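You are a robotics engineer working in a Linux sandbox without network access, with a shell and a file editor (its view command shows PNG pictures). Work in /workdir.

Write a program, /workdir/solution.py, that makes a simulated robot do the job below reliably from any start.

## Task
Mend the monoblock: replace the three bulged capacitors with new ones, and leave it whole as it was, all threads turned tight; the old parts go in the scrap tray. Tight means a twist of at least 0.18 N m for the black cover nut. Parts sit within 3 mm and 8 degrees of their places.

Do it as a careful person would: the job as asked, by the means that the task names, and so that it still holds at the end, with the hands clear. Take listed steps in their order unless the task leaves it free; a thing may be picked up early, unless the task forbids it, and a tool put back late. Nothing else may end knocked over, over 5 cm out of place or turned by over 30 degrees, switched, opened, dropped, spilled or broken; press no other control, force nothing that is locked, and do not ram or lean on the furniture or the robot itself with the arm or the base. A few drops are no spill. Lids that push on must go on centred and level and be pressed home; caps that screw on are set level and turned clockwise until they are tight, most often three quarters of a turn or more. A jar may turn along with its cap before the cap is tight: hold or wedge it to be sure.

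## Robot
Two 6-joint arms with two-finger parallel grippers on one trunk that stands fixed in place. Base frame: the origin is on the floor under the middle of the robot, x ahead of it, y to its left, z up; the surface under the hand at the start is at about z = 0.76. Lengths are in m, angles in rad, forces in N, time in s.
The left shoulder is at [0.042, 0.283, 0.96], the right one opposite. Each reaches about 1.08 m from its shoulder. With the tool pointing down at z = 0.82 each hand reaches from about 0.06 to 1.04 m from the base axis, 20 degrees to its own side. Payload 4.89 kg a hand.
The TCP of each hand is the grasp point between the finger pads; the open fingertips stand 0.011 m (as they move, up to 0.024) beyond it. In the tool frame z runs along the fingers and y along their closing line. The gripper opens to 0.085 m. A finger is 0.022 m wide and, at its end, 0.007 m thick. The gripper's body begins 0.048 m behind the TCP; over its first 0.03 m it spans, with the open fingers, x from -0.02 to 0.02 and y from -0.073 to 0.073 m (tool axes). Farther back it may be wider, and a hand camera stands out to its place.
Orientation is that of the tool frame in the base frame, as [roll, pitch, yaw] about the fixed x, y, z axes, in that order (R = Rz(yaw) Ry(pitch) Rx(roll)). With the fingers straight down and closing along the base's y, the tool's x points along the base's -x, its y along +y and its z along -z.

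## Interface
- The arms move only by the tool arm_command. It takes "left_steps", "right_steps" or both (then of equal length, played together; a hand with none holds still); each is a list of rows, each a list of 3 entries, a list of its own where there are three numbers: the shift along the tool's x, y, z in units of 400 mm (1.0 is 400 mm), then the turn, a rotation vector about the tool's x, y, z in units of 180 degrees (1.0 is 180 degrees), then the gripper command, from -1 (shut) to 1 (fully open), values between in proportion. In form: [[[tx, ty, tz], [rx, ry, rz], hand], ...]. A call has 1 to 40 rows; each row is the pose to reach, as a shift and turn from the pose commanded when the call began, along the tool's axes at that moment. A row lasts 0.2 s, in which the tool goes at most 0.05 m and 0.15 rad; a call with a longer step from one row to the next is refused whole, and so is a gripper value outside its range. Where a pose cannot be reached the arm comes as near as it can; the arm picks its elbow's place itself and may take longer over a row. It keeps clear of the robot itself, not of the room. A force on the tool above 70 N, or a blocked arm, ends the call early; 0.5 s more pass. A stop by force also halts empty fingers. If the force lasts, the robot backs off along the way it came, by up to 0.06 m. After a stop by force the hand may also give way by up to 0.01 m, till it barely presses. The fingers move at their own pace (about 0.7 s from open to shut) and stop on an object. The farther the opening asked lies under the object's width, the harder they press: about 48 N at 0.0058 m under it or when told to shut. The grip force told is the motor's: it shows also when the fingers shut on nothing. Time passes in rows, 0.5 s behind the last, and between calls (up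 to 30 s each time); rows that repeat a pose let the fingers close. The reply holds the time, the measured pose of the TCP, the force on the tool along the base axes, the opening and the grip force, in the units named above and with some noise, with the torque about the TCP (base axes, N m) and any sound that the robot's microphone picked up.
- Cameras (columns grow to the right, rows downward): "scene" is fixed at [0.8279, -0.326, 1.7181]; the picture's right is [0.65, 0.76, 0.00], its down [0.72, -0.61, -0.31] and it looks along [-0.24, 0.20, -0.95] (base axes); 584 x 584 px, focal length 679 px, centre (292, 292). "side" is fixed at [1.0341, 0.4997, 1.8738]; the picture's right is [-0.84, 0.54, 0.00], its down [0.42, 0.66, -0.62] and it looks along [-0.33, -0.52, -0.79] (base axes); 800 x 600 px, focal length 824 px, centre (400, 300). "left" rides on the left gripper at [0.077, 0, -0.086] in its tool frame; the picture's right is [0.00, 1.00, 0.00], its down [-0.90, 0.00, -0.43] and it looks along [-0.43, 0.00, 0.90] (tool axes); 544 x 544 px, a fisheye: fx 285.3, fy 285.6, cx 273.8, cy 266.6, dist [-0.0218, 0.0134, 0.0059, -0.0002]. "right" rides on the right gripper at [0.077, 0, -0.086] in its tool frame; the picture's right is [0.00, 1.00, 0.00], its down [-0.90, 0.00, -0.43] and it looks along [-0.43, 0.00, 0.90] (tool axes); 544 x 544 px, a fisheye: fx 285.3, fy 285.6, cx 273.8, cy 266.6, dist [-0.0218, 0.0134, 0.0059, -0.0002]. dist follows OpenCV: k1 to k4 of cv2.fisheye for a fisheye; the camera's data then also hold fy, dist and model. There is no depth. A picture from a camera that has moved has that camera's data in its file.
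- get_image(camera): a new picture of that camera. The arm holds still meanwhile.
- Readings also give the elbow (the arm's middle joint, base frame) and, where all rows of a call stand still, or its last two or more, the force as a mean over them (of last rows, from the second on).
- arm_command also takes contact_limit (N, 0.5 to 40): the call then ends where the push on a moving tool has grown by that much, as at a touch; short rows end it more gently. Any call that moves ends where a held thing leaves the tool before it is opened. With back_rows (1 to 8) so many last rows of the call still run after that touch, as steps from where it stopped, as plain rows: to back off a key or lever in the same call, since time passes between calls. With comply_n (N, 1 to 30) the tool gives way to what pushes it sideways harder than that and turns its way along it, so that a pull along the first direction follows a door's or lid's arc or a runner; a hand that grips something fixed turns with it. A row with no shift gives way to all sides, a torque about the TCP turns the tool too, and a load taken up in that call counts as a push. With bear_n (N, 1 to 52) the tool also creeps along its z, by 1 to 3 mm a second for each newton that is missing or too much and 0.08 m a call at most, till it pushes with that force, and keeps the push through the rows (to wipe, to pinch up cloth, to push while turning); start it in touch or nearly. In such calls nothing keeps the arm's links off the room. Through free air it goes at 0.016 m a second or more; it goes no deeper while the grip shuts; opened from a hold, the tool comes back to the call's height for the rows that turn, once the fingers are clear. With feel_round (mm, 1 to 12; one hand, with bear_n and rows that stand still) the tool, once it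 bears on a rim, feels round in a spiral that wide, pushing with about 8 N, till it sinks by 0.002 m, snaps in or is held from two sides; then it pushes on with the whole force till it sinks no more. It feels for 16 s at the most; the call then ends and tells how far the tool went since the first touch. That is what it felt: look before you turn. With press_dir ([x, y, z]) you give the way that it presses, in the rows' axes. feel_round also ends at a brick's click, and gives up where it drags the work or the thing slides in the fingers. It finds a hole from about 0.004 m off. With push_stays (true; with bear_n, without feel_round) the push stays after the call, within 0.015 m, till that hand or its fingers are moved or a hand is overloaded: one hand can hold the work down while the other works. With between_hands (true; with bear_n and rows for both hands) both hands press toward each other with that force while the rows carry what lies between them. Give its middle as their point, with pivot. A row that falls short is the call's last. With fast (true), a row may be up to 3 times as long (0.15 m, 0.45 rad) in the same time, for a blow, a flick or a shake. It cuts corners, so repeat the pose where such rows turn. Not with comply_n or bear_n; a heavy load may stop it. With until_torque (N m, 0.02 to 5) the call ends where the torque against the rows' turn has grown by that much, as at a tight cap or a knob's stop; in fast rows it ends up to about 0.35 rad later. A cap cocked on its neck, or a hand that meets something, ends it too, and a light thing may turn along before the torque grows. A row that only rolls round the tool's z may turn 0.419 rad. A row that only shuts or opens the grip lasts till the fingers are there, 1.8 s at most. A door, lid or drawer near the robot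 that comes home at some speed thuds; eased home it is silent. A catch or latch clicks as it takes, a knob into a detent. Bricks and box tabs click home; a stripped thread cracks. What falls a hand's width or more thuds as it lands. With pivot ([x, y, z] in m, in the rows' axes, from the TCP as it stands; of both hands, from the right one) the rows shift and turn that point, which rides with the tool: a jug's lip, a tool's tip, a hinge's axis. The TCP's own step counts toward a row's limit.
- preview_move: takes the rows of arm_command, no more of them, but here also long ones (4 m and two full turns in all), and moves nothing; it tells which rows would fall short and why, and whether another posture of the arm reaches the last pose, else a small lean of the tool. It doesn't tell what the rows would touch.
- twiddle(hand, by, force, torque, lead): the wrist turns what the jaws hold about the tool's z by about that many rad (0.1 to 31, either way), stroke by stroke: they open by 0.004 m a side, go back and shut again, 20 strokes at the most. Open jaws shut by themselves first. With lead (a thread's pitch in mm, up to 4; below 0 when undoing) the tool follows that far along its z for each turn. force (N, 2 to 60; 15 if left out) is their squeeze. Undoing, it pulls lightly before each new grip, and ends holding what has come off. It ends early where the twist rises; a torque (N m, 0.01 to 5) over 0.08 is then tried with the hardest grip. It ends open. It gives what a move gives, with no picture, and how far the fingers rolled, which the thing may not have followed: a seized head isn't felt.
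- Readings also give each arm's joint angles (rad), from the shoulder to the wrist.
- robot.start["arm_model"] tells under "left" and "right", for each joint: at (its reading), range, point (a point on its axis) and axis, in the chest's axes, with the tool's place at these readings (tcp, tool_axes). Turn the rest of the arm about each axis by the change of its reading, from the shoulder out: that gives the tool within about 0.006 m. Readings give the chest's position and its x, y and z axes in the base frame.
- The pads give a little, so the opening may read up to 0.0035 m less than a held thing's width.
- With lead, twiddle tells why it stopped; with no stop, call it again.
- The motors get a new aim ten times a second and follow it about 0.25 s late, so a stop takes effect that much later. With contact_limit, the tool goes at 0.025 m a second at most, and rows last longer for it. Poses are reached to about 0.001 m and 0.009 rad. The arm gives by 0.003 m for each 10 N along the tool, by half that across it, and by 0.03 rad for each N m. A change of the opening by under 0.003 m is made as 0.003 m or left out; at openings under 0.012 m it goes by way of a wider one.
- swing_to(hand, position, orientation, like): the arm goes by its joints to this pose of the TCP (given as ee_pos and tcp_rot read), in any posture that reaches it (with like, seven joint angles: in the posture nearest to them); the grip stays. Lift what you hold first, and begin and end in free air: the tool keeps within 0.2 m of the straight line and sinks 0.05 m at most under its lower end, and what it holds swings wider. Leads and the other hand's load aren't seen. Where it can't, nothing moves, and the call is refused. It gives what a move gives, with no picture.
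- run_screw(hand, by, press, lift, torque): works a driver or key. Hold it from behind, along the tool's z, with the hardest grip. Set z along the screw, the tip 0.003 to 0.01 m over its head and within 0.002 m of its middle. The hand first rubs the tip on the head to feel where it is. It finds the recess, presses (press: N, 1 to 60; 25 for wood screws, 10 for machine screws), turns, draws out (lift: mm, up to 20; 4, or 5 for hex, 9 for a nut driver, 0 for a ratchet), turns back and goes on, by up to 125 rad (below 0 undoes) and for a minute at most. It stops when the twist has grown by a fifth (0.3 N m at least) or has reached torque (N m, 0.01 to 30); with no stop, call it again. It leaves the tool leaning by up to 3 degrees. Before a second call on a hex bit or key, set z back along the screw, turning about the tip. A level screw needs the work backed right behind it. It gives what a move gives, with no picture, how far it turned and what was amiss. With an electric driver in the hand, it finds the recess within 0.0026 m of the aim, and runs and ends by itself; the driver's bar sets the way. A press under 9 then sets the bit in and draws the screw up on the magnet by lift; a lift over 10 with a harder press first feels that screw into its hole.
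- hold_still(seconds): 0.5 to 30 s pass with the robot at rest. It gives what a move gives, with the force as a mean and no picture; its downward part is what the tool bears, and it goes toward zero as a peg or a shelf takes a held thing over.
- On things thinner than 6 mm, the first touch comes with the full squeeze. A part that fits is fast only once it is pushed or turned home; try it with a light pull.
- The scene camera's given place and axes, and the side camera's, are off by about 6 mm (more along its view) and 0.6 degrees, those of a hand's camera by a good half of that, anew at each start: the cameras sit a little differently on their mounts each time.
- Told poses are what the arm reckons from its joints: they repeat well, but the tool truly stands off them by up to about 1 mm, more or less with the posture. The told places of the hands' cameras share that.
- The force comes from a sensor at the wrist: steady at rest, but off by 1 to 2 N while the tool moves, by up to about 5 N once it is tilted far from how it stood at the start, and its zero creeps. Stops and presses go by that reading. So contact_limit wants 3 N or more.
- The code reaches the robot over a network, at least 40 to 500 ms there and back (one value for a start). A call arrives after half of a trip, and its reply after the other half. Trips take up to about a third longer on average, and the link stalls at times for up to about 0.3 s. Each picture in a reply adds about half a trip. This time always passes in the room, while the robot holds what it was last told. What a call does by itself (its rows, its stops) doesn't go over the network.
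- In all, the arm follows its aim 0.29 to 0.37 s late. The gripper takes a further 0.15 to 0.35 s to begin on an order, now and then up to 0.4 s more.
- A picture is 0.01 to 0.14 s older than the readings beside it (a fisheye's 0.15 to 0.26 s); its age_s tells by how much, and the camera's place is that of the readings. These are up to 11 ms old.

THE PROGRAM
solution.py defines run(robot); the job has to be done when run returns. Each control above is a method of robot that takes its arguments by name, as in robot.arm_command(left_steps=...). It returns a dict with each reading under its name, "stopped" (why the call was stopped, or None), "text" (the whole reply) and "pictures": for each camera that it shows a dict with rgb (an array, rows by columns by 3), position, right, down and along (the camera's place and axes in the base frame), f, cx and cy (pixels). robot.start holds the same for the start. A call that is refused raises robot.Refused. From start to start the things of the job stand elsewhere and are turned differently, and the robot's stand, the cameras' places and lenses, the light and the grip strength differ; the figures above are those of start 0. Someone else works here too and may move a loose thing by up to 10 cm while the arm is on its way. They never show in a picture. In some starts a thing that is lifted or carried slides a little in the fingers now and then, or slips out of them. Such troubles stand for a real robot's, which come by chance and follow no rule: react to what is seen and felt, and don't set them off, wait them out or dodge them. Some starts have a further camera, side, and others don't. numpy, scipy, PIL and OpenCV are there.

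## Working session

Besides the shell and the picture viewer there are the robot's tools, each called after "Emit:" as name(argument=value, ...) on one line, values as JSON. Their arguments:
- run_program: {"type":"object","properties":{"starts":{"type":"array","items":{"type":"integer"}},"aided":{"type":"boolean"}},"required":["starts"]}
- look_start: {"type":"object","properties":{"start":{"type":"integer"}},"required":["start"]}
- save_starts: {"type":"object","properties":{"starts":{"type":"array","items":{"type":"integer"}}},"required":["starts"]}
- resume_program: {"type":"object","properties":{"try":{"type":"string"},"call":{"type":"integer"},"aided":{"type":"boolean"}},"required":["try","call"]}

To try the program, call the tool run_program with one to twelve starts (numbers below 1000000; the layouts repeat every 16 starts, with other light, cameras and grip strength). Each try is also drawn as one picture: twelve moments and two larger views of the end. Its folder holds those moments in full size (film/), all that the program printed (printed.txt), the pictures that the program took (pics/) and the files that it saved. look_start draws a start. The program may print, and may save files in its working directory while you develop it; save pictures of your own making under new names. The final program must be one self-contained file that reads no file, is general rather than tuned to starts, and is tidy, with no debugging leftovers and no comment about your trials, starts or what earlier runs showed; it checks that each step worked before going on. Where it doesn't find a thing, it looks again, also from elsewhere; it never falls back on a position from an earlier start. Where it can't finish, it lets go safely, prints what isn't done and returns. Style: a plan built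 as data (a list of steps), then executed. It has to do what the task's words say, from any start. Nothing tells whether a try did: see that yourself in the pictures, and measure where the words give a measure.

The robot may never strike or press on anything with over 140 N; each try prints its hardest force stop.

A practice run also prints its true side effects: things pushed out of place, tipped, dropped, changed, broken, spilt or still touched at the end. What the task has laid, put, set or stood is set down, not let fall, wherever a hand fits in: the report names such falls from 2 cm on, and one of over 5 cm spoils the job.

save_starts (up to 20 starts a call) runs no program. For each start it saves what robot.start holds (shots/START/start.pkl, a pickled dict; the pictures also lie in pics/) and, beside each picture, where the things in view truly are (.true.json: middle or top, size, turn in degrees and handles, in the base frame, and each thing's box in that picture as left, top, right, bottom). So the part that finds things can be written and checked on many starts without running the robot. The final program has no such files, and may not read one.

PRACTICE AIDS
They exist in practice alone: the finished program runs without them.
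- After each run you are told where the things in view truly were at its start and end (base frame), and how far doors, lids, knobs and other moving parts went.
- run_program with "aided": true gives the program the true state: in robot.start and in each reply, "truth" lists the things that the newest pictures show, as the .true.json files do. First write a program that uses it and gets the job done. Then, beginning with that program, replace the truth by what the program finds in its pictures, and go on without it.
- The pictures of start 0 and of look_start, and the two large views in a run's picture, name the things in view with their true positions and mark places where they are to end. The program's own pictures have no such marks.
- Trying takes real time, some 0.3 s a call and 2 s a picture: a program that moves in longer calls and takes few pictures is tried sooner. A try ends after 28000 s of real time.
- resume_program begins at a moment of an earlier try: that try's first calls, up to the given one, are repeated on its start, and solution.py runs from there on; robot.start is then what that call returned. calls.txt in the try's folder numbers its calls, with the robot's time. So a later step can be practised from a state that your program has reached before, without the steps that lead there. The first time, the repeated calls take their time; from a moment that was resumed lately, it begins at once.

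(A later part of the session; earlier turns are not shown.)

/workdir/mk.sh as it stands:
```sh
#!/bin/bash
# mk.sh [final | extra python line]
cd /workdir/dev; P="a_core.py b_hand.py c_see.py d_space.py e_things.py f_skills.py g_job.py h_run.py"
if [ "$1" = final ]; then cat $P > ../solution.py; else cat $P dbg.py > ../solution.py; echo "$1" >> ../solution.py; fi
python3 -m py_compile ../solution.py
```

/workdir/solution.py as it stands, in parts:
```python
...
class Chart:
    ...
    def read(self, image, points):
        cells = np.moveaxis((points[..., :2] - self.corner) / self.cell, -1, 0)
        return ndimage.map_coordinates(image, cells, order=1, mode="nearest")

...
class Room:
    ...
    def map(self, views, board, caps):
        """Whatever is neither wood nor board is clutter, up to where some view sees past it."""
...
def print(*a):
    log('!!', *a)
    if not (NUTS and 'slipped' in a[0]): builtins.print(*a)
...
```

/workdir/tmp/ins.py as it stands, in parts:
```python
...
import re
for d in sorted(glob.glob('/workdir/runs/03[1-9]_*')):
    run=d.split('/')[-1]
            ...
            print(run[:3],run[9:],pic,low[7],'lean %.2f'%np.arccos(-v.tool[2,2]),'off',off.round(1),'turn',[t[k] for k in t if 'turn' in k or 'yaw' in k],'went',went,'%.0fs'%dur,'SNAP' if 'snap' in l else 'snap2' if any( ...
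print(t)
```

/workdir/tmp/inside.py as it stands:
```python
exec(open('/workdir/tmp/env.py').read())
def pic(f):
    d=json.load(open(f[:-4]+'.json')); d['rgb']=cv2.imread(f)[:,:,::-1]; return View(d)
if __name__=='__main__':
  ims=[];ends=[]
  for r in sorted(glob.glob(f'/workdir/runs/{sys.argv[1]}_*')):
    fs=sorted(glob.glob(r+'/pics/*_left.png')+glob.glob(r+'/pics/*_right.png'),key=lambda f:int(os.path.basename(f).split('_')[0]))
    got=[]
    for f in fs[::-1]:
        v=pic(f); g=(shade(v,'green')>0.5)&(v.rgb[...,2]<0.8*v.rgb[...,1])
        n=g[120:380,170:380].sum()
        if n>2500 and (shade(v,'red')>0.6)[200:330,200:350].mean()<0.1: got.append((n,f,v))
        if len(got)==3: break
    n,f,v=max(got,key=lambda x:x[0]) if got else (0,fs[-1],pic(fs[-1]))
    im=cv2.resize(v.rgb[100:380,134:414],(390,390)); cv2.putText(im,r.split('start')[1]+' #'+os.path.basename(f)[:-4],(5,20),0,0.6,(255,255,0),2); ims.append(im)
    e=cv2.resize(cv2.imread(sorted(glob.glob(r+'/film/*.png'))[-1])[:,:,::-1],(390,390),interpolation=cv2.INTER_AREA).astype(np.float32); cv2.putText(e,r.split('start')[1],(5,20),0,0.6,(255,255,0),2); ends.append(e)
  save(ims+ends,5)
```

```bash
cd /workdir && for r in runs/043_*; do echo $r; grep -E "inject|push_home|^!!" $r/log.txt | sed -E 's/<.*y([-0-9.]+) z.*>/y\1/' | tr '\n' ';'; echo; done; sed -i "s#runs/03\[1-9\]_\*#runs/'+sys.argv[1]+'_*#; s/^print(t)//" tmp/ins.py; python3 tmp/ins.py 043
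```

```text
runs/043_start113
!! inject 0.2;   push_home right y89.9 False ;   push_home right y89.9 True ;!! inject -0.2;!! fit a new capacitor: there is no clear way for the arm;!! inject 0.2;   push_home right y89.8 True ;!! inject 0;   push_home right y89.9 True ;!! LEFT 5 t 1252.5;
runs/043_start115
!! inject 0.2;   push_home right y90.0 False ;   push_home right y90.0 True ;!! inject -0.2;   push_home right y90.0 True ;!! inject 0.2;   push_home right y89.9 False ;   push_home right y89.9 True ;!! LEFT 5 t 1139.0;
runs/043_start54
!! inject 0.2;   push_home right y90.0 False ;   push_home right y90.0 True ;!! inject -0.2;   push_home right y90.0 False ;   push_home right y90.0 False ;   push_home right y90.0 True ;!! inject 0.2;   push_home right y90.0 False ;   push_home right y90.0 True ;!! LEFT 5 t 1076.9;
runs/043_start64
!! fit a new capacitor: the new capacitor is no longer where it was;!! inject 0.2;   push_home right y90.0 False ;   push_home right y90.0 True ;!! inject -0.2;   push_home right y90.3 False ;   push_home right y90.3 False ;   push_home right y90.3 True ;!! inject 0.2;   push_home right y90.4 False ;   push_home right y90.4 True ;!! LEFT 5 t 1255.0;
043 113 377 y1.236 lean 0.00 off [-0.4 -0.9] turn [-79.0] went [-0.7 -0.6 -1.5] 8s -----
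043 113 387 y1.098 lean 0.01 off [ 0.  -1.3] turn [-79.0] went [ 0.3  1.2 -6.6] 11s SNAP
043 113 506 y-2.423 lean 0.07 off [0.8 0.3] turn [-79.0] went [-0.8 -1.4 -2.2] 8s snap2
043 113 600 y1.571 lean 0.06 off [-0.7 -1.4] turn [-90.0] went [ 0.3  1.1 -6.4] 9s SNAP
043 115 381 y1.253 lean 0.01 off [-0.7 -1.2] turn [-78.0] went [-0.7 -1.  -0.1] 18s -----
043 115 393 y1.103 lean 0.00 off [ 0.5 -2. ] turn [-78.0] went [ 0.2  1.1 -7.6] 7s SNAP
043 115 452 y-0.723 lean 0.06 off [-0.6  1.4] turn [-101.0] went [ 1.4  1.  -7. ] 14s SNAP
043 115 537 y1.240 lean 0.06 off [ 0.8 -2.2] turn [-79.0] went [-1.9  2.2 -1.2] 18s -----
043 115 547 y1.102 lean 0.07 off [ 0.2 -0.8] turn [-78.0] went [-0.3  0.1 -7.9] 10s SNAP
043 54 387 y1.252 lean 0.01 off [-0.5 -1.9] turn [-78.0] went [-0.7 -0.8 -0.1] 17s -----
043 54 396 y1.101 lean 0.01 off [-0.2 -2.2] turn [-78.0] went [ 0.3  0.6 -8.2] 8s SNAP
043 54 454 y-0.723 lean 0.06 off [-1.2 -0.2] turn [-100.0] went [ 2.   0.  -1.3] 8s -----
043 54 462 y-0.878 lean 0.04 off [-1.2 -0.5] turn [-100.0] went [-6.6 -2.7  0.1] 9s -----
043 54 474 y-0.578 lean 0.05 off [0.2 0.5] turn [-99.0] went [ 0.7 -2.3 -6.2] 10s SNAP
043 54 558 y1.508 lean 0.07 off [-0.8 -0.4] turn [-78.0] went [ 1.2 -2.2 -1.3] 17s -----
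043 54 568 y1.366 lean 0.06 off [-0.5 -0.6] turn [-80.0] went [-0.7 -1.3 -6. ] 9s SNAP
043 64 424 y1.245 lean 0.07 off [-0.3 -1.9] turn [-79.0] went [-1.5  2.  -1.5] 14s -----
043 64 434 y1.102 lean 0.07 off [-0.8 -2.3] turn [-79.0] went [ 0.   1.6 -7.7] 5s SNAP
043 64 494 y2.422 lean 0.06 off [-1.2 -0.5] turn [-98.0] went [-1.1 -0.3 -2.1] 18s -----
043 64 506 y2.275 lean 0.11 off [ 1.  -1.2] turn [-91.0] went [ 3.6 -2.  -2.4] 18s -----
043 64 516 y2.573 lean 0.06 off [ 1.1 -0.3] turn [-96.0] went [ 0.1  0.2 -7.7] 4s SNAP
043 64 609 y-1.885 lean 0.06 off [0.6 0.2] turn [-78.0] went [-1.3  1.1 -0.9] 18s -----
043 64 621 y-2.041 lean 0.07 off [1.1 0.7] turn [-82.0] went [-1.7 -1.9 -3.8] 7s snap2
```

```bash
cd /workdir && grep -n -B12 -A14 "no clear way" runs/043_start113/log.txt | cut -c1-170; echo ------; grep -B8 -A8 "no longer where" runs/043_start64/log.txt | cut -c1-190
```

```text
605-   [465] pic right
606-   locate right chassis<0.7384 -0.0602 0.7728 y-0.2 z[ 0. -0.  1.]> [0.022 0.    0.052] ->  
607-   socket 0.0000 -> <0.0220 0.0000 0.0370 y90.0 z[-0. -0. -1.]> 
608-   choose new capacitor<0.7579 -0.2697 0.8000 y-90.5 z[-0. -0. -1.]> arr192 arr192 -> (right <0.0000 0.0000 -0.0166 y60.0 z[0. 0. 1.]> 0.0380) cpu 0.2
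609-   [466] 967.8 R n21 0.7573 -0.2695 0.8565 y0.517 F 0.2 -0.5 0.2 Tz 0.0 w 0.0384 0.0  
610-   [467] pic right
611-   sight new capacitor<0.7579 -0.2697 0.8000 y-90.5 z[-0. -0. -1.]> -> <0.7582 -0.2696 0.8000 y-90.5 z[ 0. -0. -1.]> m0.62
612-   [468] 969.9 R n2 0.7579 -0.2694 0.8381 y0.519 F 0.0 -0.4 0.8 Tz 0.0 w 0.0384 0.1 {'contact_limit': 5} 
613-   [469] 972.5 R n8 0.7577 -0.2694 0.8165 y0.519 F 0.4 -0.4 0.0 Tz 0.0 w 0.0384 0.0 {'contact_limit': 4.0} 
614-   [470] 974.7 R n1 0.7576 -0.2694 0.8165 y0.517 F 0.4 -0.8 0.1 Tz 0.0 w 0.025 25.9  
615-   [471] 976.6 R n5 0.7575 -0.2696 0.8353 y0.517 F 0.8 -0.8 0.1 Tz -0.02 w 0.025 26.4 {'contact_limit': 15} 
616-!! inject -0.2
617:!! fit a new capacitor: there is no clear way for the arm
618-   [472] pic right
619-   hold new capacitor match 0.69 shift [-1.31 -0.11  0.12] turn [-0.01  1.07  0.  ]
620-   read_stripe <0.7586 -0.2689 0.8187 y-78.9 z[-0.01 -0.01 -1.  ]> -> <0.7586 -0.2689 0.8187 y-89.3 z[-0.01 -0.01 -1.  ]> 
621-   [473] 980.1 R n8 0.7568 -0.2130 0.8452 y0.508 F 0.8 -1.5 0.3 Tz -0.01 w 0.025 25.6  
622-   [474] pic right
623-   hold new capacitor match 0.74 shift [-0.32 -0.04  0.41] turn [-0.    0.29  0.  ]
624-   sight foam strip<0.7582 -0.2603 0.7731 y-0.0 z[ 0. -0.  1.]> -> <0.7584 -0.2606 0.7731 y-0.1 z[-0. -0.  1.]> m0.74
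625-   [475] 981.8 R n1 0.7568 -0.2131 0.8452 y0.508 F 0.7 -1.0 0.3 Tz 0.0 w 0.025 25.8  
626-   [476] 983.3 R n3 0.7568 -0.2142 0.8305 y0.508 F 0.2 -0.7 0.3 Tz -0.01 w 0.025 26.0 {'contact_limit': 5} 
627-   [477] 984.6 R n2 0.7568 -0.2142 0.8307 y0.508 F 0.9 -0.5 0.2 Tz 0.0 w 0.025 25.8  
628-   [478] 986.0 R n2 0.7556 -0.2144 0.8296 y0.508 F 0.6 -0.1 0.2 Tz 0.0 w 0.025 25.7  
629-   [479] 987.3 R n2 0.7571 -0.2149 0.8296 y0.508 F 1.2 -0.5 0.3 Tz 0.0 w 0.025 25.7  
630-   [480] 990.5 R n19 0.7573 -0.2150 0.8167 y0.508 F 0.0 0.3 1.0 Tz 0.0 w 0.025 25.7 {'contact_limit': 3.0} ["stopped in row 12 (right hand): the force on the tool cha
631-   lower right <0.7585 -0.2136 0.8011 y-90.1 z[ 0.  0. -1.]> 0.0070 -> -0.0014 
------
   [342] 654.9 R n6 0.6428 -0.2502 0.8328 y-1.727 F 0.1 0.2 0.8 Tz 0.0 w 0.0853 0.1  
   [343] pic right
   locate right new capacitor<0.6427 -0.2498 0.7846 y-42.0 z[ 0.74 -0.67  0.02]> ->  
   examine -> (new capacitor<0.6427 -0.2497 0.7846 y-42.2 z[ 0.74 -0.67  0.  ]> False) 
   choose new capacitor<0.6427 -0.2497 0.7846 y-42.2 z[ 0.74 -0.67  0.  ]> arr40 arr40 -> (right <-0.0136 0.0000 -0.0127 y0.0 z[0.73 0.   0.68]> 0.0380) cpu 0.2
   [344] 664.6 R n15 0.6135 -0.2227 0.8268 y-0.742 F 2.2 -2.8 1.1 Tz 0.07 w 0.0383 0.1  
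   [345] pic right
   sight new capacitor<0.6427 -0.2497 0.7846 y-42.2 z[ 0.74 -0.67  0.  ]> -> None m0.01
!! fit a new capacitor: the new capacitor is no longer where it was
   [346] 665.9 R n1 0.6141 -0.2217 0.8261 y-0.742 F 2.0 -2.4 0.8 Tz 0.07 w 0.0383 0.1  
   [347] 667.3 R n1 0.6141 -0.2218 0.8260 y-0.742 F 2.2 -3.0 0.8 Tz 0.1 w 0.0464 0.1  
   [348] 669.3 R n6 0.5987 -0.2077 0.8473 y-0.742 F 2.1 -2.5 0.9 Tz 0.05 w 0.0464 0.1 {'contact_limit': 15} 
   choose new capacitor<0.8443 -0.1886 0.7756 y-0.0 z[-0. -0.  1.]> [] [] -> None cpu 0.0
   choose new capacitor<0.6429 -0.1586 0.7843 y136.7 z[ 0.73 -0.69 -0.  ]> arr40 arr40 -> (right <-0.0147 0.0000 -0.0114 y0.0 z[0.79 0.   0.61]> 0.0380) cpu 0.1
   choose new capacitor<0.6427 -0.2497 0.7846 y-42.2 z[ 0.74 -0.67  0.  ]> arr40 arr40 -> (right <-0.0136 0.0000 -0.0127 y0.0 z[0.73 0.   0.68]> 0.0380) cpu 0.1
   [349] 672.6 R n11 0.6430 -0.2492 0.8343 y-1.721 F -0.2 0.5 0.5 Tz -0.01 w 0.0853 0.1  
   [350] pic right
```

```bash
cd /workdir && ./mk.sh final && cp solution.py final_v3.py && cp -r dev dev_bak12 && wc -l solution.py && grep -nE "open\(|pickle|truth|import " solution.py; python3 -m pyflakes solution.py 2>/dev/null | head
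```

```text
2194 solution.py
6:from itertools import combinations
8:import cv2
9:import numpy as np
10:from scipy import ndimage
11:from scipy.optimize import least_squares
12:from scipy.spatial.distance import cdist
13:from scipy.spatial.transform import Rotation
```

Emit:
run_program(starts=[120,121,122,123,124,125,126,127,128,129])

```text
start 120: the program ran to its end; ended at 1609 s after 851 calls; force stops 0; side effects: none; picture: runs/044_start120/film.png
truly, at the start (base frame, m): finned cover middle [0.788, -0.06, 0.835], turned -90.0 degrees; new capacitor middle [0.711, -0.192, 0.784], turned 91.0 degrees; new capacitor middle [0.896, -0.021, 0.772], turned -106.0 degrees; new capacitor middle [0.696, -0.273, 0.785], turned 13.0 degrees; black cover nut middle [0.788, 0.023, 0.855], turned -90.0 degrees; black cover nut middle [0.788, -0.143, 0.855], turned -90.0 degrees; scrap tray top [0.773, -0.392, 0.776], turned -90.0 degrees; scrap tray middle [0.773, -0.392, 0.784], turned -90.0 degrees; monoblock chassis middle [0.788, -0.057, 0.813], turned -90.0 degrees; teal job board middle [0.758, -0.08, 0.772], turned -90.0 degrees
truly, at the end (base frame, m): finned cover middle [0.79, -0.061, 0.835], turned -91.0 degrees; new capacitor middle [0.811, -0.102, 0.806], turned -91.0 degrees; new capacitor middle [0.812, -0.061, 0.805], turned -91.0 degrees; new capacitor middle [0.812, -0.019, 0.806], turned -91.0 degrees; black cover nut middle [0.79, 0.023, 0.855], turned -151.0 degrees; black cover nut middle [0.789, -0.143, 0.855], turned 62.0 degrees; bulged capacitor middle [0.725, -0.371, 0.789], turned 180.0 degrees; bulged capacitor middle [0.831, -0.37, 0.789], turned 174.0 degrees; bulged capacitor middle [0.78, -0.393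, 0.794], turned -180.0 degrees; scrap tray top [0.773, -0.393, 0.776], turned -90.0 degrees; scrap tray middle [0.773, -0.393, 0.784], turned -90.0 degrees
fit a new capacitor: something is in the fingers' way to the new capacitor
A cover nut is tight, at 0.29 N m.
A cover nut is tight, at 0.28 N m.
The monoblock is mended.

start 121: the program ran to its end; ended at 1690 s after 957 calls; force stops 0; side effects: none; picture: runs/044_start121/film.png
truly, at the start (base frame, m): finned cover middle [0.688, -0.06, 0.835], turned -90.0 degrees; new capacitor middle [0.767, -0.328, 0.785], turned 175.0 degrees; new capacitor middle [0.793, -0.14, 0.772], turned 122.0 degrees; new capacitor middle [0.678, -0.29, 0.784], turned -17.0 degrees; black cover nut middle [0.688, 0.023, 0.855], turned -90.0 degrees; black cover nut middle [0.688, -0.143, 0.855], turned -90.0 degrees; scrap tray top [0.647, -0.373, 0.776], turned -91.0 degrees; scrap tray middle [0.647, -0.373, 0.784], turned -91.0 degrees; monoblock chassis middle [0.688, -0.057, 0.813], turned -90.0 degrees; sponge middle [0.85, -0.37, 0.776]; teal job board middle [0.658, -0.08, 0.772], turned -90.0 degrees; yellow wiping cloth middle [0.89, -0.559, 0.761], its own corners [[0.799, -0.501, 0.761], [0.8, -0.505, 0.763], [0.96, -0.483, 0.762], [0.959, -0.481, 0.761]], 52% lying open; cross screwdriver middle [0.89, 0.14, 0.775], turned -6.0 degrees; block battery middle [0.82, -0.202, 0.768], turned -80.0 degrees; flat screwdriver middle [0.9, 0.085, 0.775], turned 5.0 degrees; block battery middle [0.879, -0.222, 0.768], turned -110.0 degrees
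truly, at the end (base frame, m): finned cover middle [0.687, -0.062, 0.835], turned -90.0 degrees; new capacitor middle [0.709, -0.019, 0.806], turned -90.0 degrees; new capacitor middle [0.71, -0.061, 0.805], turned -90.0 degrees; new capacitor middle [0.71, -0.103, 0.805], turned -90.0 degrees; black cover nut middle [0.687, 0.022, 0.855], turned 128.0 degrees; black cover nut middle [0.688, -0.144, 0.855], turned -12.0 degrees; bulged capacitor middle [0.692, -0.396, 0.789], turned 179.0 degrees; bulged capacitor middle [0.611, -0.347, 0.789], turned -179.0 degrees; bulged capacitor middle [0.646, -0.374, 0.794], turned 179.0 degrees; scrap tray top [0.647, -0.373, 0.776], turned -91.0 degrees; scrap tray middle [0.647, -0.373, 0.784], turned -91.0 degrees
A cover nut is tight, at 0.24 N m.
A cover nut is tight, at 0.22 N m.
The monoblock is mended.

start 122: the program ran to its end; ended at 1549 s after 749 calls; force stops 0; side effects: none; picture: runs/044_start122/film.png
truly, at the start (base frame, m): finned cover middle [0.738, -0.06, 0.835], turned -90.0 degrees; new capacitor middle [0.637, -0.039, 0.785], turned -63.0 degrees; new capacitor middle [0.623, -0.124, 0.785], turned 50.0 degrees; new capacitor middle [0.825, -0.244, 0.784], turned 91.0 degrees; black cover nut middle [0.738, 0.023, 0.855], turned -90.0 degrees; black cover nut middle [0.738, -0.143, 0.855], turned -90.0 degrees; scrap tray top [0.723, -0.392, 0.776], turned -90.0 degrees; scrap tray middle [0.723, -0.392, 0.784], turned -90.0 degrees; sponge middle [0.9, -0.37, 0.776]; block battery middle [0.87, -0.202, 0.768], turned -80.0 degrees; teal job board middle [0.708, -0.08, 0.772], turned -90.0 degrees; block battery middle [0.929, -0.222, 0.768], turned -110.0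 degrees; monoblock chassis middle [0.738, -0.057, 0.813], turned -90.0 degrees; yellow wiping cloth middle [0.94, -0.559, 0.761], its own corners [[0.849, -0.501, 0.761], [0.85, -0.505, 0.763], [1.01, -0.483, 0.762], [1.009, -0.481, 0.761]], 52% lying open
truly, at the end (base frame, m): finned cover middle [0.739, -0.061, 0.835], turned -90.0 degrees; new capacitor middle [0.761, -0.102, 0.805], turned -90.0 degrees; new capacitor middle [0.761, -0.06, 0.806], turned -90.0 degrees; new capacitor middle [0.761, -0.018, 0.805], turned -90.0 degrees; black cover nut middle [0.739, 0.023, 0.855], turned 159.0 degrees; black cover nut middle [0.739, -0.143, 0.855], turned 64.0 degrees; bulged capacitor middle [0.675, -0.418, 0.789], turned 179.0 degrees; bulged capacitor middle [0.777, -0.37, 0.788], turned 159.0 degrees; bulged capacitor middle [0.734, -0.366, 0.789], turned -180.0 degrees; scrap tray top [0.723, -0.392, 0.776], turned -90.0 degrees; scrap tray middle [0.723, -0.392, 0.784], turned -90.0 degrees
A cover nut is tight, at 0.28 N m.
A cover nut is tight, at 0.29 N m.
The monoblock is mended.

start 123: the program ran to its end; ended at 1829 s after 886 calls; force stops 0; side effects: none; picture: runs/044_start123/film.png
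truly, at the start (base frame, m): finned cover middle [0.888, -0.11, 0.835], turned -90.0 degrees; new capacitor middle [0.986, -0.2, 0.778], turned -106.0 degrees; new capacitor middle [0.779, -0.14, 0.784], turned -10.0 degrees; new capacitor middle [0.787, -0.297, 0.784], turned 14.0 degrees; black cover nut middle [0.888, -0.027, 0.855], turned -90.0 degrees; black cover nut middle [0.888, -0.193, 0.855], turned -90.0 degrees; scrap tray top [0.873, -0.442, 0.776], turned -90.0 degrees
truly, at the end (base frame, m): finned cover middle [0.888, -0.111, 0.835], turned -90.0 degrees; new capacitor middle [0.911, -0.153, 0.806], turned -90.0 degrees; new capacitor middle [0.911, -0.111, 0.806], turned -90.0 degrees; new capacitor middle [0.911, -0.069, 0.806], turned -90.0 degrees; black cover nut middle [0.889, -0.028, 0.855], turned -35.0 degrees; black cover nut middle [0.889, -0.194, 0.855], turned 54.0 degrees; bulged capacitor middle [0.921, -0.417, 0.789], turned -180.0 degrees; bulged capacitor middle [0.836, -0.417, 0.789], turned 179.0 degrees; bulged capacitor middle [0.881, -0.465, 0.792], turned 179.0 degrees; scrap tray top [0.874, -0.443, 0.776], turned -90.0 degrees
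A cover nut is tight, at 0.28 N m.
A cover nut is tight, at 0.28 N m.
The monoblock is mended.

start 124: the program ran to its end; ended at 1536 s after 852 calls; force stops 0; side effects: none; picture: runs/044_start124/film.png
truly, at the start (base frame, m): finned cover middle [0.788, -0.01, 0.835], turned -90.0 degrees; new capacitor middle [0.897, 0.027, 0.772], turned 77.0 degrees; new capacitor middle [0.661, -0.083, 0.784], turned 60.0 degrees; new capacitor middle [0.747, -0.159, 0.784], turned -63.0 degrees; black cover nut middle [0.788, 0.073, 0.855], turned -90.0 degrees; black cover nut middle [0.788, -0.093, 0.855], turned -90.0 degrees; scrap tray top [0.773, -0.342, 0.776], turned -90.0 degrees; scrap tray middle [0.773, -0.342, 0.784], turned -90.0 degrees; monoblock chassis middle [0.788, -0.007, 0.813], turned -90.0 degrees; teal job board middle [0.758, -0.03, 0.772], turned -90.0 degrees
truly, at the end (base frame, m): finned cover middle [0.788, -0.011, 0.835], turned -90.0 degrees; new capacitor middle [0.81, -0.053, 0.806], turned -90.0 degrees; new capacitor middle [0.81, 0.031, 0.806], turned -90.0 degrees; new capacitor middle [0.81, -0.01, 0.806], turned -90.0 degrees; black cover nut middle [0.788, 0.072, 0.855], turned 19.0 degrees; black cover nut middle [0.788, -0.094, 0.855], turned 47.0 degrees; bulged capacitor middle [0.802, -0.345, 0.789], turned -180.0 degrees; bulged capacitor middle [0.718, -0.359, 0.788], turned -16.0 degrees; bulged capacitor middle [0.757, -0.361, 0.789], turned 179.0 degrees; scrap tray top [0.773, -0.343, 0.776], turned -90.0 degrees; scrap tray middle [0.773, -0.343, 0.784], turned -90.0 degrees
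unscrew a cover nut: the cover nut slipped out of the fingers
lift off the cover: the cover slipped out of the fingers
pull a bulged capacitor and scrap it: the bulged capacitor slipped out of the fingers
A cover nut is tight, at 0.29 N m.
A cover nut is tight, at 0.30 N m.
The monoblock is mended.

start 125: the program ran to its end; ended at 1620 s after 869 calls; force stops 0; side effects: none; picture: runs/044_start125/film.png
truly, at the start (base frame, m): finned cover middle [0.788, -0.01, 0.835], turned -90.0 degrees; new capacitor middle [0.886, 0.026, 0.772], turned 1.0 degrees; new capacitor middle [0.689, -0.155, 0.784], turned 68.0 degrees; new capacitor middle [0.808, -0.246, 0.796], turned -94.0 degrees; black cover nut middle [0.788, 0.073, 0.855], turned -90.0 degrees; black cover nut middle [0.788, -0.093, 0.855], turned -90.0 degrees; scrap tray top [0.773, -0.342, 0.776], turned -90.0 degrees; monoblock chassis middle [0.788, -0.007, 0.813], turned -90.0 degrees; teal job board middle [0.758, -0.03, 0.772], turned -90.0 degrees; scrap tray middle [0.773, -0.342, 0.784], turned -90.0 degrees
truly, at the end (base frame, m): finned cover middle [0.788, -0.011, 0.835], turned -90.0 degrees; new capacitor middle [0.81, -0.053, 0.805], turned -90.0 degrees; new capacitor middle [0.81, -0.011, 0.805], turned -90.0 degrees; new capacitor middle [0.81, 0.032, 0.806], turned -90.0 degrees; black cover nut middle [0.789, 0.073, 0.855], turned 109.0 degrees; black cover nut middle [0.788, -0.093, 0.855], turned 68.0 degrees; bulged capacitor middle [0.82, -0.36, 0.789], turned 179.0 degrees; bulged capacitor middle [0.753, -0.367, 0.789], turned -179.0 degrees; bulged capacitor middle [0.727, -0.33, 0.794], turned -180.0 degrees; scrap tray top [0.773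, -0.342, 0.776], turned -90.0 degrees; scrap tray middle [0.773, -0.342, 0.784], turned -90.0 degrees
put the cover back: the cover slipped out of the fingers
put the cover back: the cover slipped out of the fingers
A cover nut is tight, at 0.21 N m.
A cover nut is tight, at 0.23 N m.
The monoblock is mended.

start 126: the program ran to its end; ended at 1824 s after 958 calls; force stops 0; side effects: none; picture: runs/044_start126/film.png
truly, at the start (base frame, m): finned cover middle [0.788, -0.06, 0.835], turned -90.0 degrees; new capacitor middle [0.832, -0.184, 0.785], turned 52.0 degrees; new capacitor middle [0.845, -0.282, 0.785], turned 158.0 degrees; new capacitor middle [0.896, 0.012, 0.772], turned 160.0 degrees; black cover nut middle [0.788, 0.023, 0.855], turned -90.0 degrees; black cover nut middle [0.788, -0.143, 0.855], turned -90.0 degrees; scrap tray top [0.773, -0.392, 0.776], turned -90.0 degrees; scrap tray middle [0.773, -0.392, 0.784], turned -90.0 degrees; monoblock chassis middle [0.788, -0.057, 0.813], turned -90.0 degrees; sponge middle [0.95, -0.37, 0.776]; teal job board middle [0.758, -0.08, 0.772], turned -90.0 degrees; block battery middle [0.92, -0.202, 0.768], turned -80.0 degrees; block battery middle [0.979, -0.222, 0.768], turned -110.0 degrees; cross screwdriver middle [0.99, 0.14, 0.775], turned -6.0 degrees; flat screwdriver middle [1.0, 0.085, 0.775], turned 5.0 degrees; yellow wiping cloth middle [0.99, -0.559, 0.761], its own corners [[0.899, -0.501, 0.761], [0.9, -0.505, 0.763], [1.06, -0.483, 0.762], [1.059, -0.481, 0.761]], 52% lying open
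truly, at the end (base frame, m): finned cover middle [0.79, -0.059, 0.835], turned -90.0 degrees; new capacitor middle [0.811, -0.06, 0.805], turned -90.0 degrees; new capacitor middle [0.812, -0.017, 0.806], turned -90.0 degrees; new capacitor middle [0.811, -0.102, 0.805], turned -90.0 degrees; black cover nut middle [0.79, 0.024, 0.855], turned 93.0 degrees; black cover nut middle [0.789, -0.142, 0.855], turned -177.0 degrees; bulged capacitor middle [0.819, -0.413, 0.789], turned -180.0 degrees; bulged capacitor middle [0.721, -0.411, 0.789], turned 159.0 degrees; bulged capacitor middle [0.773, -0.366, 0.789], turned -180.0 degrees; scrap tray top [0.773, -0.392, 0.776], turned -90.0 degrees; scrap tray middle [0.773, -0.392, 0.784], turned -90.0 degrees
fit a new capacitor: the new capacitor slipped out of the fingers
A cover nut is tight, at 0.21 N m.
A cover nut is tight, at 0.24 N m.
The monoblock is mended.

start 127: the program ran to its end; ended at 1744 s after 894 calls; force stops 0; side effects: none; picture: runs/044_start127/film.png
truly, at the start (base frame, m): finned cover middle [0.738, -0.01, 0.835], turned -90.0 degrees; new capacitor middle [0.779, 0.152, 0.785], turned -40.0 degrees; new capacitor middle [0.621, -0.05, 0.785], turned 23.0 degrees; new capacitor middle [0.601, -0.219, 0.784], turned 81.0 degrees; black cover nut middle [0.738, 0.073, 0.855], turned -90.0 degrees; black cover nut middle [0.738, -0.093, 0.855], turned -90.0 degrees; scrap tray top [0.724, -0.327, 0.776], turned 91.0 degrees; scrap tray middle [0.724, -0.327, 0.784], turned 91.0 degrees; sponge middle [0.9, -0.32, 0.776]; teal job board middle [0.708, -0.03, 0.772], turned -90.0 degrees; block battery middle [0.87, -0.152, 0.768], turned -80.0 degrees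; monoblock chassis middle [0.738, -0.007, 0.813], turned -90.0 degrees; block battery middle [0.929, -0.172, 0.768], turned -110.0 degrees
truly, at the end (base frame, m): finned cover middle [0.737, -0.01, 0.835], turned -90.0 degrees; new capacitor middle [0.759, -0.01, 0.806], turned -90.0 degrees; new capacitor middle [0.76, 0.031, 0.806], turned -90.0 degrees; new capacitor middle [0.759, -0.052, 0.806], turned -90.0 degrees; black cover nut middle [0.738, 0.073, 0.855], turned -173.0 degrees; black cover nut middle [0.737, -0.093, 0.855], turned 70.0 degrees; bulged capacitor middle [0.771, -0.327, 0.794], turned 176.0 degrees; bulged capacitor middle [0.684, -0.302, 0.789], turned 180.0 degrees; bulged capacitor middle [0.721, -0.302, 0.789], turned -179.0 degrees; scrap tray top [0.724, -0.327, 0.776], turned 91.0 degrees; scrap tray middle [0.724, -0.327, 0.784], turned 91.0 degrees
fit a new capacitor: the new capacitor slipped out of the fingers
A cover nut is tight, at 0.21 N m.
A cover nut is tight, at 0.22 N m.
The monoblock is mended.

start 128: the program ran to its end; ended at 1709 s after 931 calls; force stops 0; side effects: none; picture: runs/044_start128/film.png
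truly, at the start (base frame, m): finned cover middle [0.738, -0.01, 0.835], turned -90.0 degrees; new capacitor middle [0.645, -0.253, 0.784], turned 47.0 degrees; new capacitor middle [0.845, -0.189, 0.778], turned -49.0 degrees; new capacitor middle [0.646, -0.161, 0.784], turned 46.0 degrees; black cover nut middle [0.738, 0.073, 0.855], turned -90.0 degrees; black cover nut middle [0.738, -0.093, 0.855], turned -90.0 degrees; scrap tray top [0.723, -0.342, 0.776], turned -90.0 degrees; scrap tray middle [0.723, -0.342, 0.784], turned -90.0 degrees; monoblock chassis middle [0.738, -0.006, 0.813], turned -90.0 degrees; teal job board middle [0.708, -0.03, 0.772], turned -90.0 degrees
truly, at the end (base frame, m): finned cover middle [0.737, -0.012, 0.835], turned -90.0 degrees; new capacitor middle [0.76, 0.031, 0.806], turned -90.0 degrees; new capacitor middle [0.759, -0.053, 0.806], turned -90.0 degrees; new capacitor middle [0.759, -0.011, 0.806], turned -90.0 degrees; black cover nut middle [0.738, 0.072, 0.855], turned 106.0 degrees; black cover nut middle [0.737, -0.094, 0.855], turned 165.0 degrees; bulged capacitor middle [0.769, -0.368, 0.789], turned -180.0 degrees; bulged capacitor middle [0.676, -0.317, 0.789], turned -178.0 degrees; bulged capacitor middle [0.721, -0.366, 0.789], turned 179.0 degrees; scrap tray top [0.723, -0.342, 0.776], turned -90.0 degrees; scrap tray middle [0.723, -0.342, 0.784], turned -90.0 degrees
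put the cover back: the cover slipped out of the fingers
A cover nut is tight, at 0.21 N m.
A cover nut is tight, at 0.22 N m.
The monoblock is mended.

start 129: the program ran to its end; ended at 1463 s after 813 calls; force stops 0; side effects: none; picture: runs/044_start129/film.png
truly, at the start (base frame, m): finned cover middle [0.738, -0.06, 0.835], turned -90.0 degrees; new capacitor middle [0.641, -0.3, 0.784], turned 63.0 degrees; new capacitor middle [0.84, -0.198, 0.772], turned -6.0 degrees; new capacitor middle [0.644, 0.015, 0.784], turned 39.0 degrees; black cover nut middle [0.738, 0.023, 0.855], turned -90.0 degrees; black cover nut middle [0.738, -0.143, 0.855], turned -90.0 degrees; scrap tray top [0.723, -0.392, 0.776], turned -90.0 degrees; scrap tray middle [0.723, -0.392, 0.784], turned -90.0 degrees; monoblock chassis middle [0.738, -0.057, 0.813], turned -90.0 degrees; teal job board middle [0.708, -0.08, 0.772], turned -90.0 degrees; block battery middle [0.87, -0.202, 0.768], turned -81.0 degrees; sponge middle [0.9, -0.37, 0.776]
truly, at the end (base frame, m): finned cover middle [0.74, -0.059, 0.835], turned -89.0 degrees; new capacitor middle [0.764, -0.101, 0.806], turned -89.0 degrees; new capacitor middle [0.763, -0.059, 0.806], turned -89.0 degrees; new capacitor middle [0.763, -0.016, 0.806], turned -89.0 degrees; black cover nut middle [0.74, 0.024, 0.855], turned 171.0 degrees; black cover nut middle [0.742, -0.142, 0.855], turned 36.0 degrees; bulged capacitor middle [0.771, -0.416, 0.789], turned 178.0 degrees; bulged capacitor middle [0.723, -0.415, 0.789], turned 6.0 degrees; bulged capacitor middle [0.676, -0.368, 0.789], turned -180.0 degrees; scrap tray top [0.723, -0.393, 0.776], turned -90.0 degrees; scrap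 tray middle [0.723, -0.393, 0.784], turned -90.0 degrees
truly, parts that move: power strip switch turns from -13 (shut) to 13 (open) degrees: -13 at the start, -13 to -13 on the way, -13 at the end
lift off the cover: the cover slipped out of the fingers
A cover nut is tight, at 0.29 N m.
A cover nut is tight, at 0.28 N m.
The monoblock is mended.
```

```bash
cd /workdir && python3 tmp/inside.py 044; cmp solution.py final_v3.py && echo same
```

```text
same
```

View /workdir/tmp/a.jpg

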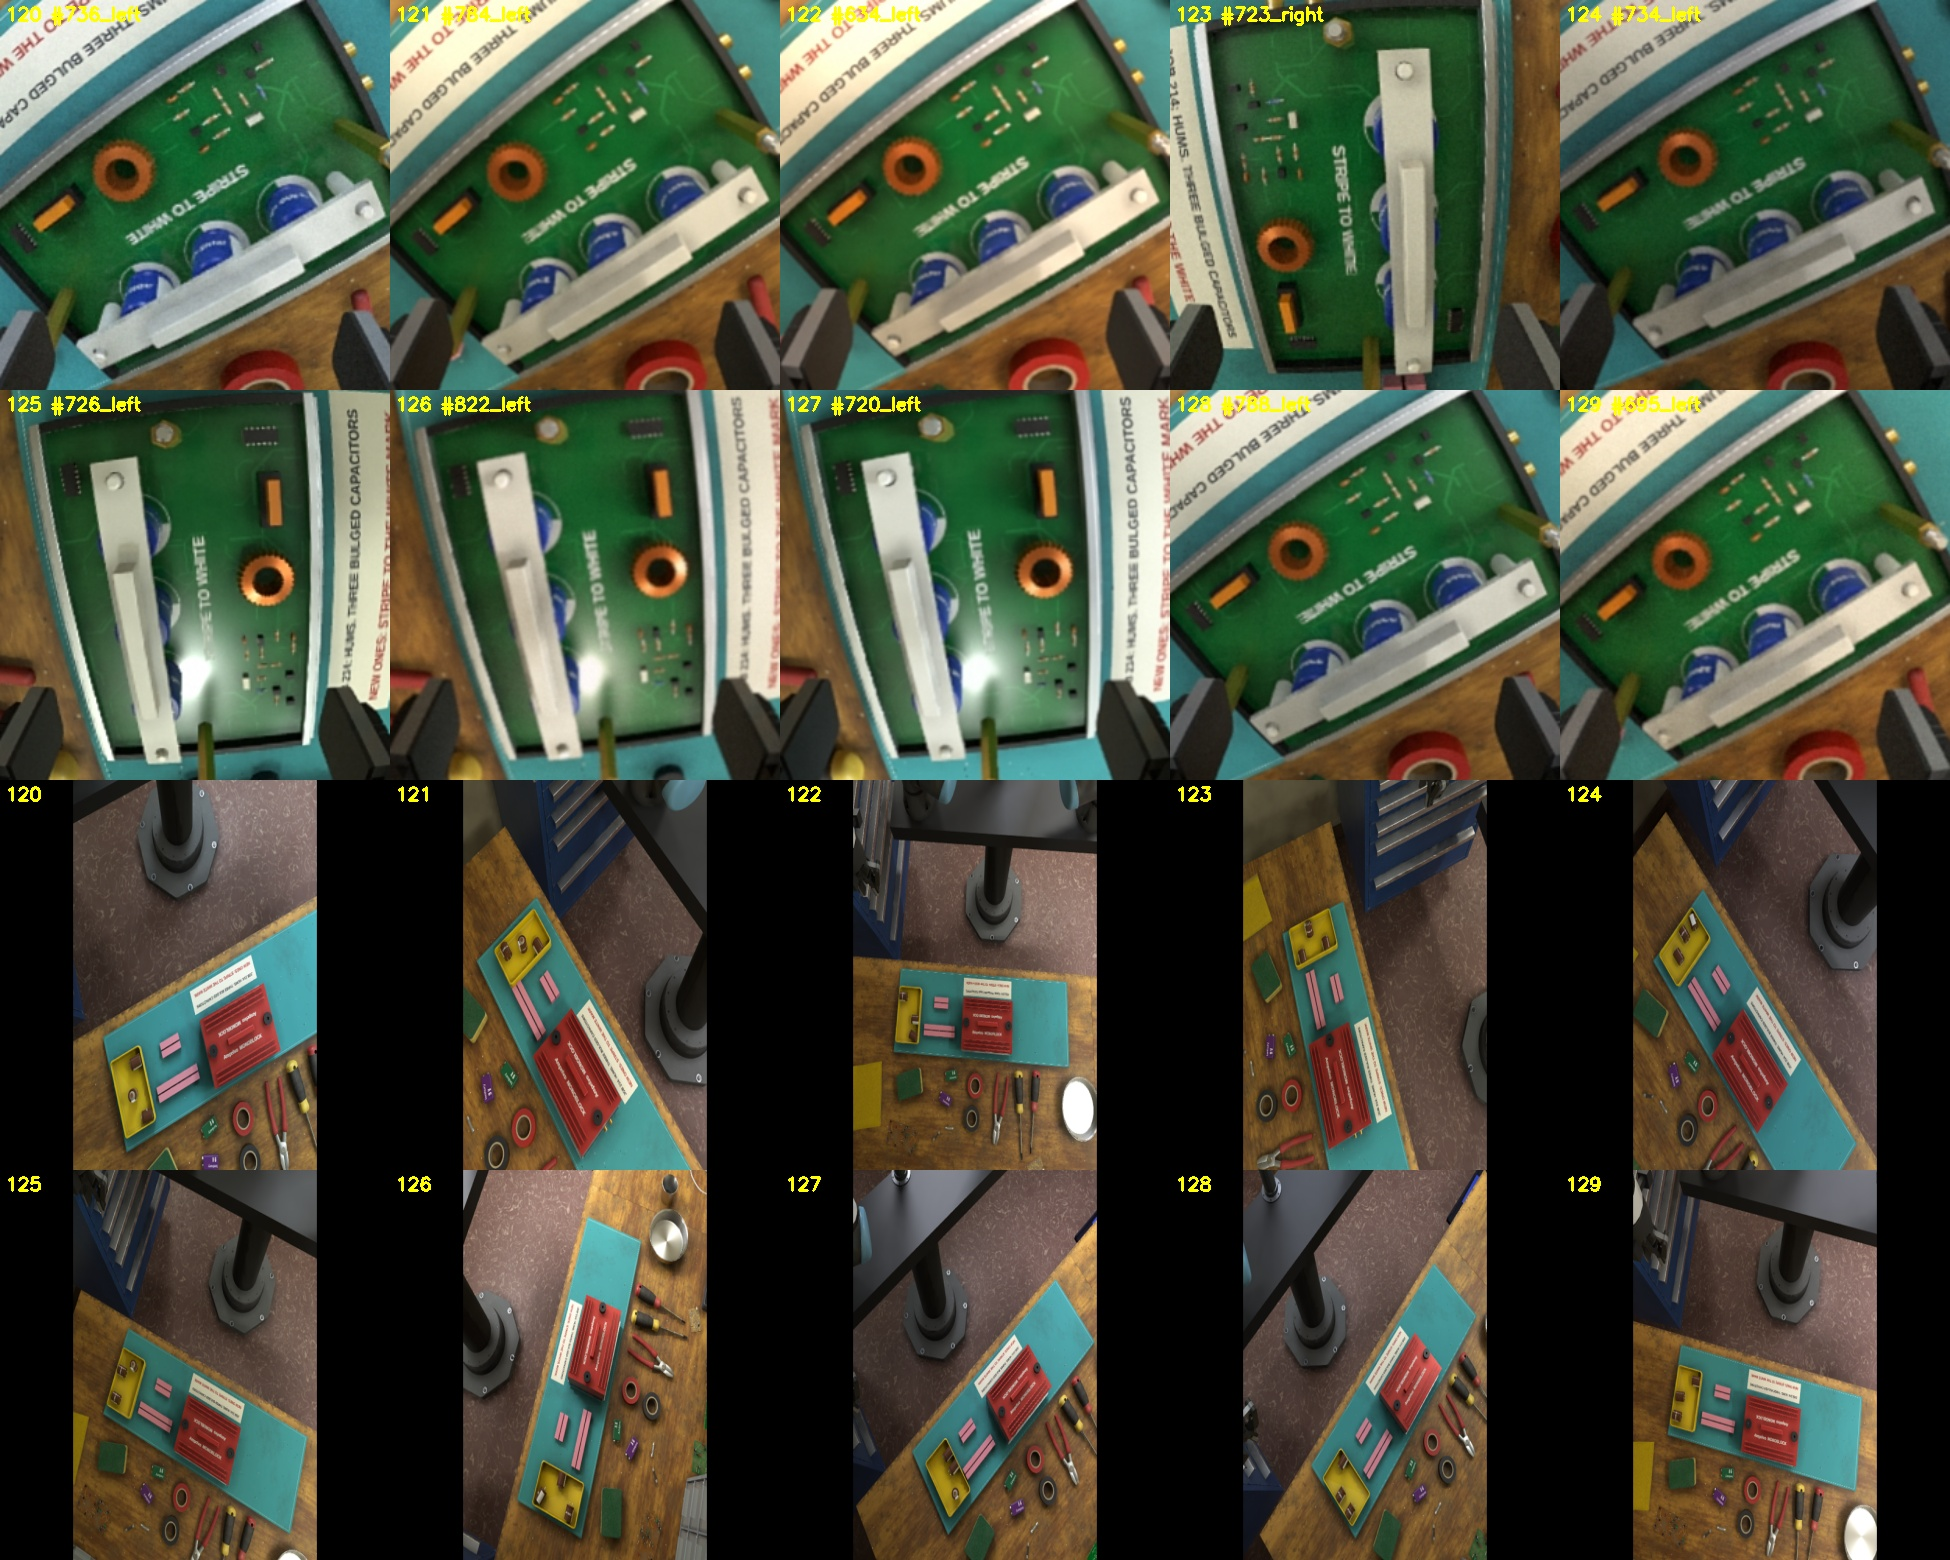

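```bash
cd /workdir && sed -n 1,30p solution.py && grep -niE "trial|start [0-9]|earlier run|debug|todo|xxx|practice|aided" solution.py; grep -n "print(" solution.py; grep -nE "^\s*#" solution.py | grep -v -- "----"; python3 - <<'EOF'
import ast,re
s=open('/workdir/solution.py').read(); t=ast.parse(s)
names=[n.name for n in ast.walk(t) if isinstance(n,(ast.FunctionDef,ast.ClassDef))]
names+=[x.id for n in t.body if isinstance(n,ast.Assign) for tg in n.targets for x in ast.walk(tg) if isinstance(x,ast.Name)]
print('unused:',[n for n in set(names) if len(re.findall(r'\b'+n+r'\b',s))<2])
print('longest line',max(map(len,s.split('\n'))))
EOF
```

```text
"""Mends the monoblock: opens it, swaps its three bulged capacitors for new ones, and closes it tight again.

The list of steps is built by plan() and executed by run(), at the end of this file.
"""

from itertools import combinations

import cv2
import numpy as np
from scipy import ndimage
from scipy.optimize import least_squares
from scipy.spatial.distance import cdist
from scipy.spatial.transform import Rotation

UP = np.array([0.0, 0.0, 1.0])
QUARTER = np.pi / 2
BOARD_HEIGHT = 0.012
HOVER = 0.04
GIVE = 0.000286
GOOD_MATCH = 0.3


class Trouble(Exception):
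    """A step did not work out."""


# ---------------------------------------------------------------- geometry

def vec(*parts):
    return np.hstack(parts).astype(float)
1927:                print(f"A cover nut is tight, at {twist:.2f} N m.")
2171:        print(f"{name}: {trouble}")
2192:        print("Not done:", "; ".join(name for name, *_ in steps))
2194:        print("The monoblock is mended.")
unused: []
longest line 144
```

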